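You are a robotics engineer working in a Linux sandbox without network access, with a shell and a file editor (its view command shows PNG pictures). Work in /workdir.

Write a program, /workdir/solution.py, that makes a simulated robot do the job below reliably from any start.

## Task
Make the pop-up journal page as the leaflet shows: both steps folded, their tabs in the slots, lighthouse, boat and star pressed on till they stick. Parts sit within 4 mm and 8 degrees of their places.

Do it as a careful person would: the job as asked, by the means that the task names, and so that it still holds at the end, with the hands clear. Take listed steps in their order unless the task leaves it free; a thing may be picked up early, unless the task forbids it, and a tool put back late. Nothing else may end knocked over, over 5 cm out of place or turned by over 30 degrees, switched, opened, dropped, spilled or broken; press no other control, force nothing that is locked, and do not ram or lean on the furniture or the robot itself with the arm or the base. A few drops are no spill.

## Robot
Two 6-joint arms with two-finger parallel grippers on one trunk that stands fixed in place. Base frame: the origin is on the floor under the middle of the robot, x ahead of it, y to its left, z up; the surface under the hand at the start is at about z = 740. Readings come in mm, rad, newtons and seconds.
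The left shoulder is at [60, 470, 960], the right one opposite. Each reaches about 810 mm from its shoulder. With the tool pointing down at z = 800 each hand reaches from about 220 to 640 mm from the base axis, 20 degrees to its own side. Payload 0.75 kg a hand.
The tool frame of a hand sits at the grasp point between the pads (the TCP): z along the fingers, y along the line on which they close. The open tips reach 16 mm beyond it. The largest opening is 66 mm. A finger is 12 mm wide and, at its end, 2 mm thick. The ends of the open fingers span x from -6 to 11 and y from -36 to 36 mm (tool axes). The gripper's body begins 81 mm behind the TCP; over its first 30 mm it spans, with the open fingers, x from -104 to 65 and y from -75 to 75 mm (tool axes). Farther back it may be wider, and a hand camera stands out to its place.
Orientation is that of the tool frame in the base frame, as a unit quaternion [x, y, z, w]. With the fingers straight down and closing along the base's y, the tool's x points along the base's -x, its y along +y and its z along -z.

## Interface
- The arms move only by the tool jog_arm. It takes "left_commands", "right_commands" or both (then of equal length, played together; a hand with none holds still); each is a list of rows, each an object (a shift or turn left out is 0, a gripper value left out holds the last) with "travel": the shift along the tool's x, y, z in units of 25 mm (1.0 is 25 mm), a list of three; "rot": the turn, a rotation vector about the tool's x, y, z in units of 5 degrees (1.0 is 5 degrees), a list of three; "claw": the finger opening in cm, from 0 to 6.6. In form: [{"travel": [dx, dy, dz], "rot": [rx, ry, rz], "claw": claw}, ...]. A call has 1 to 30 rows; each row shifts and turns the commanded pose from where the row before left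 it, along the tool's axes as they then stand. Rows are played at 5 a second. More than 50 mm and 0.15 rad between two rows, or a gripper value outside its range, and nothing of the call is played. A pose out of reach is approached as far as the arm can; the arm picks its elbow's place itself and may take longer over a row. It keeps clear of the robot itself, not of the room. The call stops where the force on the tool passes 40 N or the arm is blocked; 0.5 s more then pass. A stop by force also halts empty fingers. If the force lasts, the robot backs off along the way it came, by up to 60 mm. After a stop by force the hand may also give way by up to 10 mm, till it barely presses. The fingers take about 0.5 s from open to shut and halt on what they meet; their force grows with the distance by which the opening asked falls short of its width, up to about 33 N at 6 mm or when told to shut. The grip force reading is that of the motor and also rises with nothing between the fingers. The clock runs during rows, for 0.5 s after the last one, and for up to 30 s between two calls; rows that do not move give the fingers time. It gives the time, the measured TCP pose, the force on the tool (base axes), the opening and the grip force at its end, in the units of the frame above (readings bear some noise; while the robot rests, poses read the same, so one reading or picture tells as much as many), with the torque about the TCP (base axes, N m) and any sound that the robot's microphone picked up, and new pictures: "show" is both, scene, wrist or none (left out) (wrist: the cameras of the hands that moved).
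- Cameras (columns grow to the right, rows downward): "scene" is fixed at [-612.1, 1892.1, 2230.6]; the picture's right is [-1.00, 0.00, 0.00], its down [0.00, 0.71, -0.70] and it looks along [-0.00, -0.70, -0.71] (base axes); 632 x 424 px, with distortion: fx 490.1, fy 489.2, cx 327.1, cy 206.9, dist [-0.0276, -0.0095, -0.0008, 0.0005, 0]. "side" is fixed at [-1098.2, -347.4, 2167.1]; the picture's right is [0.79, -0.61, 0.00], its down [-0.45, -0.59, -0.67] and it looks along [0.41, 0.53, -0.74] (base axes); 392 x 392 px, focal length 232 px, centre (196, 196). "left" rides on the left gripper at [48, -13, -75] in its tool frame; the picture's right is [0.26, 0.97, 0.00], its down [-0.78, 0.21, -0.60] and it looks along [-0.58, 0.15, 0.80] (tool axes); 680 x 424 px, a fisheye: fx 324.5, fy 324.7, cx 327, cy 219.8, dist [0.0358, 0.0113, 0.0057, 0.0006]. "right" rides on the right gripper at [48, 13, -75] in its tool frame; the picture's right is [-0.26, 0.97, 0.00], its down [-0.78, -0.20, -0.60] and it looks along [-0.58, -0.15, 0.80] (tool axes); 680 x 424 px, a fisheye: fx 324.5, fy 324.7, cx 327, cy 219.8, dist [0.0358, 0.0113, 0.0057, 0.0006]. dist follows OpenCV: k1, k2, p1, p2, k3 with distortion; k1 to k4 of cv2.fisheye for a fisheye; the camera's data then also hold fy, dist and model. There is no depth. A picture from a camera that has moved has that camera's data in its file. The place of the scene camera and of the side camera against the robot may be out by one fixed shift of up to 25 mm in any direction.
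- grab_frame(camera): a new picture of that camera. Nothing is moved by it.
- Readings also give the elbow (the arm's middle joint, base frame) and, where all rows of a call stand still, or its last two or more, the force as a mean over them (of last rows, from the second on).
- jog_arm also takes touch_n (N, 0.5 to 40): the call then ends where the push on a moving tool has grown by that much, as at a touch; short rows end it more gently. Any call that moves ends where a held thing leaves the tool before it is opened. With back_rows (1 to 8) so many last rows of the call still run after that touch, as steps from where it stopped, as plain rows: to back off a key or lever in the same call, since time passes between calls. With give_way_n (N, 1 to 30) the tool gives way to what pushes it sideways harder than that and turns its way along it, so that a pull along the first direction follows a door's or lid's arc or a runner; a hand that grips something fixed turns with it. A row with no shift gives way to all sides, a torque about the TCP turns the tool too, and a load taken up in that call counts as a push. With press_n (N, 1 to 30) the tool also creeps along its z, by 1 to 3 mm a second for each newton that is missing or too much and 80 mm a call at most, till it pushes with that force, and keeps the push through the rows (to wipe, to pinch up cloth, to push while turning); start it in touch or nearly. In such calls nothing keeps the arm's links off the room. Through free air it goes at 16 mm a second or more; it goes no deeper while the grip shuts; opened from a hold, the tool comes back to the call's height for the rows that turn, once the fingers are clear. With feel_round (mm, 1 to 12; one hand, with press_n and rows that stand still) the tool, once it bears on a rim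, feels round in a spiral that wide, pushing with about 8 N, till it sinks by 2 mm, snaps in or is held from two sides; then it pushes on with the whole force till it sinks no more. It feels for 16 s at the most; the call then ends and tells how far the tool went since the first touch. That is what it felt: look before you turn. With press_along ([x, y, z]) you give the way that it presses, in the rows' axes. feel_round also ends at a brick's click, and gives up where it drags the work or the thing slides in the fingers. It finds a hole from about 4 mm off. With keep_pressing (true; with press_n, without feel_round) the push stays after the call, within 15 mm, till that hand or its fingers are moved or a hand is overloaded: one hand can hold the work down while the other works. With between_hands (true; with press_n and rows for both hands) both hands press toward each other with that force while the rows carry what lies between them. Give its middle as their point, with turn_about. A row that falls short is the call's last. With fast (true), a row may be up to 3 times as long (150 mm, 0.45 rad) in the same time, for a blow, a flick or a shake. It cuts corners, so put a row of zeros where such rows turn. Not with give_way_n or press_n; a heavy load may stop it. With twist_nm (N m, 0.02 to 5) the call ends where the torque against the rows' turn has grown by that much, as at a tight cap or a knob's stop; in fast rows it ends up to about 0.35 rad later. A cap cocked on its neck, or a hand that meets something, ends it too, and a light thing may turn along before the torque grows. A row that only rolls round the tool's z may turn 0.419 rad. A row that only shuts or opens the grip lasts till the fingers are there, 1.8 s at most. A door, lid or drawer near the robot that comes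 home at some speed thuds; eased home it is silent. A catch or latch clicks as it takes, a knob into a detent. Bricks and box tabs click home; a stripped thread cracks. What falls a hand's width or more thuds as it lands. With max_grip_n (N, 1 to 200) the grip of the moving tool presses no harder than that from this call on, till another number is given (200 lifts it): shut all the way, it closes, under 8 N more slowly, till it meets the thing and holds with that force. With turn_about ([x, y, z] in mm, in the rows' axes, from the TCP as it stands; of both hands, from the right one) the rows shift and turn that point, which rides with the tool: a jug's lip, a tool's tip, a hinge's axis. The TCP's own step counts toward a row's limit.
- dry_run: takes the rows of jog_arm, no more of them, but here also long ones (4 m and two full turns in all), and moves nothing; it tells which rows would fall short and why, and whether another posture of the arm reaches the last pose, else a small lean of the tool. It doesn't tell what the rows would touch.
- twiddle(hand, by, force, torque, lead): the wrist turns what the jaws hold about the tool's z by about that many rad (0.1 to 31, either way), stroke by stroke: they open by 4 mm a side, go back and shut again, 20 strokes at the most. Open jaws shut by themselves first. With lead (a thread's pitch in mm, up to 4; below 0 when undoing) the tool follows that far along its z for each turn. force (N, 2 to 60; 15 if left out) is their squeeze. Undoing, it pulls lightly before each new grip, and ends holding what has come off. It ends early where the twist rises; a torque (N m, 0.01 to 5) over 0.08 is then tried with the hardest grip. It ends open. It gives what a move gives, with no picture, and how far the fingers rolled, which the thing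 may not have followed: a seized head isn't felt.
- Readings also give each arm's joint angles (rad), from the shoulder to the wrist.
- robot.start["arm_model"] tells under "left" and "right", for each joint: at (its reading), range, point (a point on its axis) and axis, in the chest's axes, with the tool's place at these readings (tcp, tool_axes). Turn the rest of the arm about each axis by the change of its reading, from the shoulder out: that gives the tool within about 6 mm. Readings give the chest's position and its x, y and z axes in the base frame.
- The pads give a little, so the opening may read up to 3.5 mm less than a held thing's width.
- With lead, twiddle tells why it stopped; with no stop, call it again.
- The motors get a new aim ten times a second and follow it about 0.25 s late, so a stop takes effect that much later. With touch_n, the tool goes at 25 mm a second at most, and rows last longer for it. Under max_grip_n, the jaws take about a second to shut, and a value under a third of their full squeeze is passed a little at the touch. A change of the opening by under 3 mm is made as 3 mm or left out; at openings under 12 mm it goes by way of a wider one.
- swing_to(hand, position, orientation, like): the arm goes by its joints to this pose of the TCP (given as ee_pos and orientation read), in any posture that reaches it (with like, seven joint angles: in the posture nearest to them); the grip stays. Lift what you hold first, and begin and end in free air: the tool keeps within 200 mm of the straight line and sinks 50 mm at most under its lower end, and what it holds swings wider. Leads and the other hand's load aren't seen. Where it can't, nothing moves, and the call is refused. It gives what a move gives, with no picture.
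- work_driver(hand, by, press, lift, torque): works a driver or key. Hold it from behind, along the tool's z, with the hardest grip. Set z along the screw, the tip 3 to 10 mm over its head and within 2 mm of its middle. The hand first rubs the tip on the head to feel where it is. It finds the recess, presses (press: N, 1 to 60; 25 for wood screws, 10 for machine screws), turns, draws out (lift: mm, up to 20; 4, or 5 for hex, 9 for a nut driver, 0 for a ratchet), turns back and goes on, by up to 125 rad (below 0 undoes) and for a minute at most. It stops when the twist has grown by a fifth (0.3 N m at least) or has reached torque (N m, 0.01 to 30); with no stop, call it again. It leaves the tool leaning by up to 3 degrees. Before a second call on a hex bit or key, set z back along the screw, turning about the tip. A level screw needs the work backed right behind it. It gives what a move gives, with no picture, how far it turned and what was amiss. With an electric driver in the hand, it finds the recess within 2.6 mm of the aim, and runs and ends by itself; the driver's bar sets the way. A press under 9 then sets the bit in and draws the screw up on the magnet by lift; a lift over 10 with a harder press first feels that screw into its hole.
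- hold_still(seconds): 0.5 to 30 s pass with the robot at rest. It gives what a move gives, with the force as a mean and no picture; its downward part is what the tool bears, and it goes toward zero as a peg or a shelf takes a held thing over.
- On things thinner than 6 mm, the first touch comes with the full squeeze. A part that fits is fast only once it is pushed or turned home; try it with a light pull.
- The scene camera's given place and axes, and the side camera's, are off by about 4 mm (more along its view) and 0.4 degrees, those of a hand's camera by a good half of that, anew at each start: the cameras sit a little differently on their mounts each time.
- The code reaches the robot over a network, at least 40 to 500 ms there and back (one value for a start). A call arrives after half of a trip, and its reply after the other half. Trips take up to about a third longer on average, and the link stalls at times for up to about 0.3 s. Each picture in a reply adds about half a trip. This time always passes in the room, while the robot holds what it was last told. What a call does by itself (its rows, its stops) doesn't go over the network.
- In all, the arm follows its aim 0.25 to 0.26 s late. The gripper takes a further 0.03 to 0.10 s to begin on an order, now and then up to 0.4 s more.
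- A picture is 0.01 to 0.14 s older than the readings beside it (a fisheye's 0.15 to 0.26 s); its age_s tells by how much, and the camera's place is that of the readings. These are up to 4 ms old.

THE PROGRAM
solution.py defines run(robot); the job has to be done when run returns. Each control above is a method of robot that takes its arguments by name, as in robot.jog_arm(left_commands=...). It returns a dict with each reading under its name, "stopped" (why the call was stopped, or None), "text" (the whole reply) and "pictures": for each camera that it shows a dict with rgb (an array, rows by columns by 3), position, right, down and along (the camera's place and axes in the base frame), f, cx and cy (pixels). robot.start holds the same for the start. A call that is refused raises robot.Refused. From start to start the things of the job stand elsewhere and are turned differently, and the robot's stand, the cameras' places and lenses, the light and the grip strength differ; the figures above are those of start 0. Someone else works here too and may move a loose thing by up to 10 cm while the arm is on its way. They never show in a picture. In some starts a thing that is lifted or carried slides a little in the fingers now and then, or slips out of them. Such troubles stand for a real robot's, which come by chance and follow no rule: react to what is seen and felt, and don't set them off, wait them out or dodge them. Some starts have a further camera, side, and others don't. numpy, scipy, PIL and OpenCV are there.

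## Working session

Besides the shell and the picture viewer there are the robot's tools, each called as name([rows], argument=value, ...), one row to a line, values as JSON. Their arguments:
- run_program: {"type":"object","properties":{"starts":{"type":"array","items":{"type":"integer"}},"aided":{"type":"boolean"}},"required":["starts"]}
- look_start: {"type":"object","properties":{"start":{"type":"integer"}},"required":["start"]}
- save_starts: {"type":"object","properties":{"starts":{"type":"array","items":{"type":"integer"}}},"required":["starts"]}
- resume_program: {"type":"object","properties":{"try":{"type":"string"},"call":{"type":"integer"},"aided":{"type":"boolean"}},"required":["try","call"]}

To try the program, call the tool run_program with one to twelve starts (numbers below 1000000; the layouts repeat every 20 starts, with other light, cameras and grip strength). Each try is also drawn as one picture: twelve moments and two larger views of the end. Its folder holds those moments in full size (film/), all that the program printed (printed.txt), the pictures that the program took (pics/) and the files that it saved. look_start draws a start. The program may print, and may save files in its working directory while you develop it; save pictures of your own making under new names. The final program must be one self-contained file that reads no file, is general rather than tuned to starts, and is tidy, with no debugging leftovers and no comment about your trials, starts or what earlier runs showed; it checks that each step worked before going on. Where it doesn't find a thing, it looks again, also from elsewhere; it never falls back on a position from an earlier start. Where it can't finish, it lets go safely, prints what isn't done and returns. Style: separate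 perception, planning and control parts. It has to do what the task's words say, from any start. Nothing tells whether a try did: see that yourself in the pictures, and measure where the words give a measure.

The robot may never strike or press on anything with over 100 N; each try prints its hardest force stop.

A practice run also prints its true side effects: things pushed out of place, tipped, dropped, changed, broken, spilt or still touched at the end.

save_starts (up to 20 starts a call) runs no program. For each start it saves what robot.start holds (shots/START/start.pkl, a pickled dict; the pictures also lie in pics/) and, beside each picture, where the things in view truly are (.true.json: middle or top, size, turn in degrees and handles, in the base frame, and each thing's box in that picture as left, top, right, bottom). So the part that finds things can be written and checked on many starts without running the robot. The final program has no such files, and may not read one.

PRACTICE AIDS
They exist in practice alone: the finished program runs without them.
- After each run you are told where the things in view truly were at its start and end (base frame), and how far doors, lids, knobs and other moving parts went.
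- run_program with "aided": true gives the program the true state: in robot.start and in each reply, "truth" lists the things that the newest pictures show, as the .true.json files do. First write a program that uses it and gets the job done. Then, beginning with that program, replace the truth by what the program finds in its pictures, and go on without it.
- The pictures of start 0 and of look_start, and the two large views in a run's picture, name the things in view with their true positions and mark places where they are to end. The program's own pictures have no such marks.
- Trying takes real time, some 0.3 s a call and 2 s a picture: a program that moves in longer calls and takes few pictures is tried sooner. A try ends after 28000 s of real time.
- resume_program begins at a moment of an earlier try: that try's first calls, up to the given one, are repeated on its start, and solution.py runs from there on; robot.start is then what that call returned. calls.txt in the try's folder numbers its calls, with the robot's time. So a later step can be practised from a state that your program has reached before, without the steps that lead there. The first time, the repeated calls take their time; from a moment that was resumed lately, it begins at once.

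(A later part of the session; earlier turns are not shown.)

View /workdir/pics/end079.png

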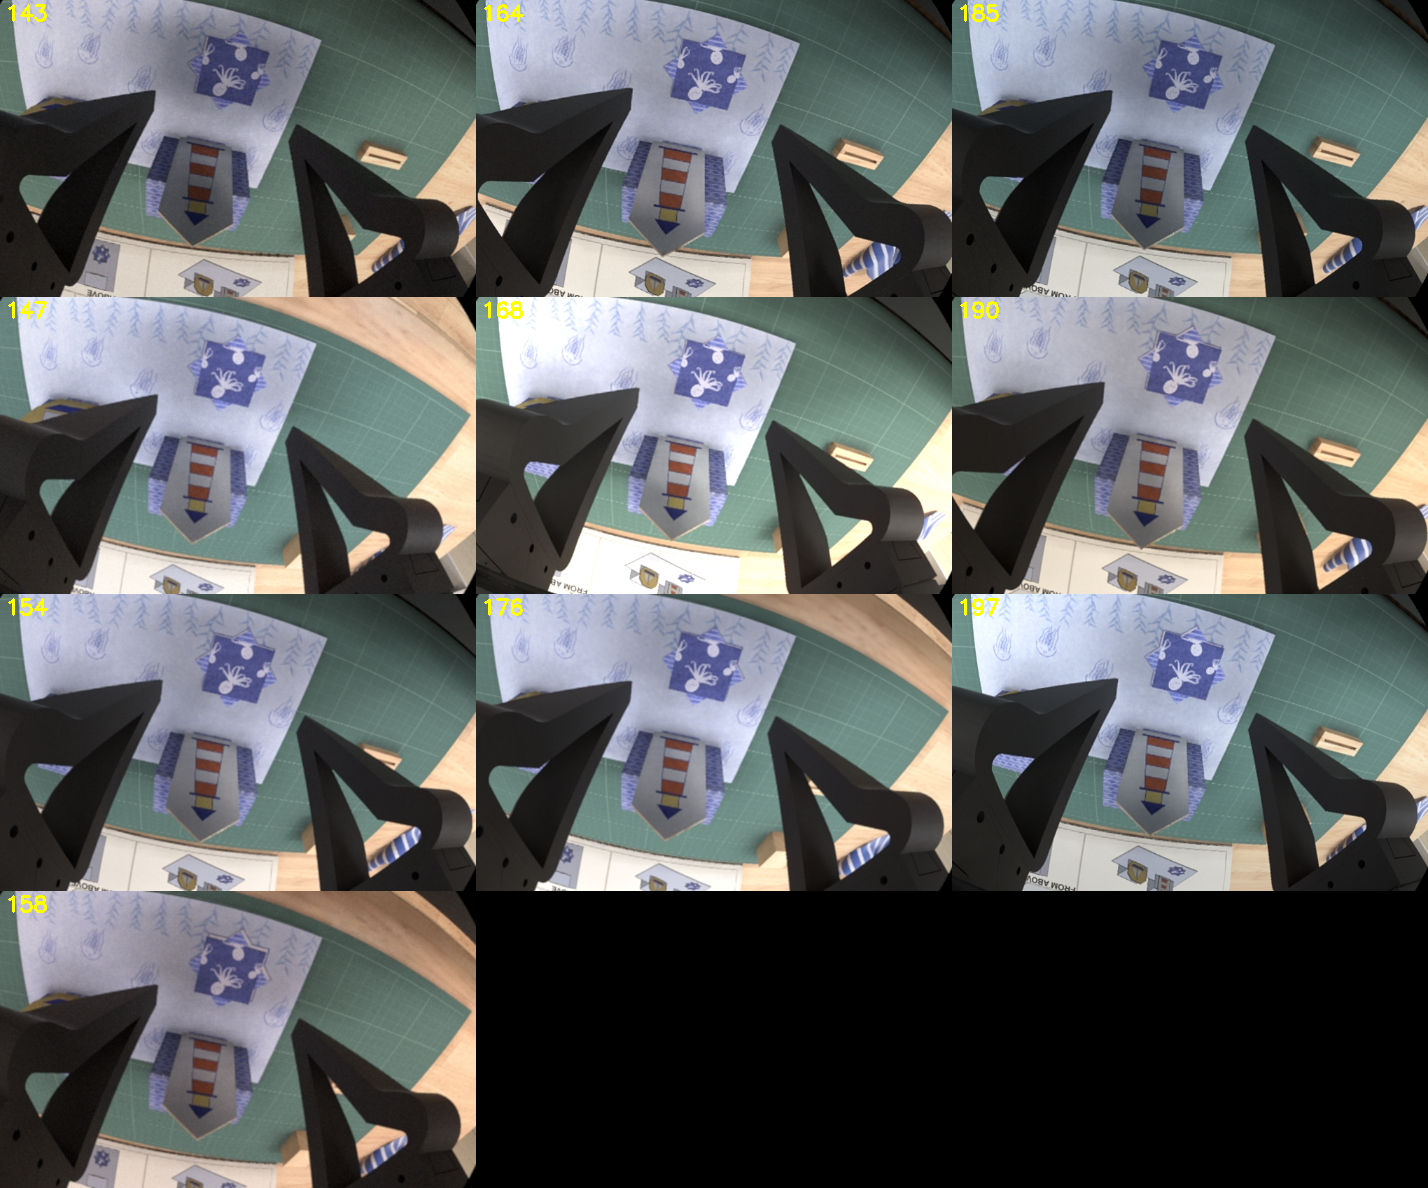

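```bash
cd /workdir && grep -n "#" solution.py | grep -iv "^[0-9]*:# ====" | head -120; grep -n -i "start [0-9]\|trial\|run [0-9]\|earlier\|debug\|practice\|tried" solution.py; grep -n "print(" solution.py
```

```text
17:# Geometry
114:# The kit and the hand
117:CARD = 1.6                      # thickness of the strips
119:HINGE_X, HINGE_Z = 70.0, -0.9   # the crease between the page and a strip
132:    hold: tuple                 # x, y and lean of the hand that holds the page while this step is folded
133:    raised: tuple               # angles of the back, top and face creases as the strip is pinched
134:    pinch: float                # how far from its crease the face panel is pinched
135:    landing: float              # ... and where a finger comes down on it to tuck it in
136:    tuck_z: tuple               # fingertips' height as they bend the face down, begin and end shutting, sink the tab
137:    righting_z: float           # ... and the lowest to which they come down clear of a cutout that leans on the step
175:    home: tuple                 # where it waits on the board
176:    place: tuple                # where it belongs on the page
178:    profile: tuple = ()         # y and z of a cutout's corners on one side, from its foot up
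179:    coloured_foot: tuple = ()   # ... and those of the lower corner of its coloured part
180:    grip_z: float = 0.0         # how high above its foot a cutout is taken
201:STAR_POINT = 29.0               # from the star's centre to its points
202:STAR_BENDS = 10.0               # ... and to the two lines along x at which it bends
204:TIP = Pose((3.7, 0.0, 15.4))    # middle of the shut fingertips, in the tool frame
210:BODY_FRONT = ((843, 868, 903, 1050), (178, 164, 155, 120))      # heights in the base frame, and the body's x at them
214:# Perception
232:        self.pose = None        # the camera in the kit frame, once known
362:    information: np.ndarray     # of a nudge of the pose, from the picture alone
363:    directions: np.ndarray      # of the edges at those of their points that were found where the pose puts them
376:SLIDE = vec(1, 1, 0, 0, 0, 1 / 150)                 # how a pose spreads for each mm that the page may have slid
446:# ---- outlines of the parts and the steps
448:WARMER, BLUER = vec(0, 1, -0.5), vec(-0.4, -1, -0.3)    # how a cutout's and the star's tone differ from their ground's
584:# The angles of a strip's creases in three states, and how far its panels may stray from them.
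607:# The arm's model, learnt from the pictures
610:JOINTS = [0, 1, 3, 4, 5, 6]     # of the seven readings; the third is no joint
681:    SCATTER = vec(0.2, 0.2, 0.2, 1.2e-3, 1.2e-3, 1.2e-3)    # of a sighting about the model
765:    STIFFNESS = vec(43, 265, 227, 78, 37, 10.4)             # N m per rad
766:    SAG = 1e-3 * vec(0, -2.55, -4.8, 0, 0, 0)               # per N m of weight
768:    LOAD_FRICTION = 1e-3 * vec(0, 1.1, 0, 0, 0, 0)          # per N m of weight
776:# Planning: poses of the fingertips in the kit frame
779:# The angles of the creases that a strip is led through as it is lifted, and as it is creased.
782:LEAST_BACK = 62.0               # from this angle of the back crease on, the open hand can come down astride the strip
783:HOLD_FORCE, TAB_FORCE, PIN_FORCE, STAR_FORCE = 18.0, 4.0, 15.0, 20.0    # N
784:HELD_LEAN = 6.0                 # a cutout that is let go at this lean tips toward its step
785:TRAVEL_Z = 165.0                # fingertips above this pass over everything on the board
977:STAR_HANGS = Pose((0, STAR_POINT - 8.6, 0), about(X, -49) @ star_axes(41))  # the fingertips in the carried star's frame
1013:# Control
1016:ROW_SHIFT, ROW_TURN, CALL_ROWS = 25.0, math.radians(5), 30     # units and size of a jog_arm call
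1017:LEAST_ELBOW = 0.42              # rad; straighter than this the arm is at the end of its reach
1020:TABLE_Z = 750.0                 # about the page's height in the base frame
1033:        self.command = self.read_pose       # what the robot has been told, in its own terms
1034:        self.goal = self.q                  # the joint readings that are wanted
1035:        self.bias = np.zeros(6)             # what the commands lack beyond the servos' model
1036:        self.push = np.zeros(3)             # the force that the fingertips are to exert
1039:        self.home = kit                     # where this arm first found the page
1041:    # ---- readings
1078:    # ---- paths, as lists of joint readings, one for each row
1133:    # ---- playing paths
1227:    # ---- the hand's camera
1259:# The job
1262:FULL_GRIP = 200.0               # the limit that lifts the limit on the grip
1263:LEAST_ROOM = 6.0                # between a hand and the robot's body
1264:SEEN = 0.6                      # share of an outline that must lie on edges for the thing to count as seen
1265:ASKEW_OPENING = 8.5             # the most that a card lying askew between the fingers keeps them apart
1266:MOST_MISS, MOST_TURN = 4.0, 8.0     # mm and degrees that a part may sit off its place
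1272:        self.flat = list(STEPS)         # the steps whose strips still lie flat
1273:        self.leans = {}                 # by how much each folded step's face leans back
1274:        self.taken = {}                 # for an arm that carries a part, the pose at which it took it
1291:    # ---- getting about
1345:    # ---- the page
1392:    # ---- folding
1521:    # ---- the parts
1757:    # ---- the end
1657:        print(f"The {part.name} sits {miss:.1f} mm and {angle:.1f} degrees off its place.")
1779:        print("The page is done.")
1781:        print(f"Stopped: {failure}.  Not done: {', '.join(name for name, _ in stages)}.")
1786:            print(f"The {arm.hand} hand is not clear: {failure}.")
```

```bash
cd /workdir && for d in runs/*_start*; do if [ -f $d/solution.py ] && ! grep -q "truth" $d/solution.py; then echo "$d $(md5sum < $d/solution.py | cut -c1-6) $(wc -l < $d/solution.py) :: $(tail -1 $d/printed.txt 2>/dev/null | cut -c1-130)"; fi; done | tail -40; md5sum solution.py
```

```text
runs/003_start2 e8a0d1 67 :: left cmd [400. 310. 810.] err [ 5.6 -1.5 -4.2] rot [-0.6 -0.1  0.6] F [ 2.6 -0.9 -2.3] w 66.0 t 57.6 None
runs/068_start100 5b1da4 1763 :: The page is done.
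runs/068_start102 5b1da4 1763 :: The page is done.
runs/068_start106 5b1da4 1763 :: Stopped: the boat does not stand at its step.  Not done: the boat, the star.
runs/068_start109 5b1da4 1763 :: The page is done.
runs/068_start111 5b1da4 1763 :: The page is done.
runs/068_start112 5b1da4 1763 :: The page is done.
runs/068_start113 5b1da4 1763 :: The page is done.
runs/068_start121 5b1da4 1763 :: The page is done.
runs/068_start135 5b1da4 1763 :: The page is done.
runs/068_start139 5b1da4 1763 :: Stopped: the boat does not stand at its step.  Not done: the boat, the star.
runs/079_start143 a1cb48 1786 :: The page is done.
runs/079_start147 a1cb48 1786 :: The page is done.
runs/079_start154 a1cb48 1786 :: The page is done.
runs/079_start158 a1cb48 1786 :: The page is done.
runs/079_start164 a1cb48 1786 :: The page is done.
runs/079_start168 a1cb48 1786 :: The page is done.
runs/079_start176 a1cb48 1786 :: The page is done.
runs/079_start185 a1cb48 1786 :: The page is done.
runs/079_start190 a1cb48 1786 :: The page is done.
runs/079_start197 a1cb48 1786 :: The page is done.
a1cb48f0fbdc7b9649160d519fdba620  solution.py
```

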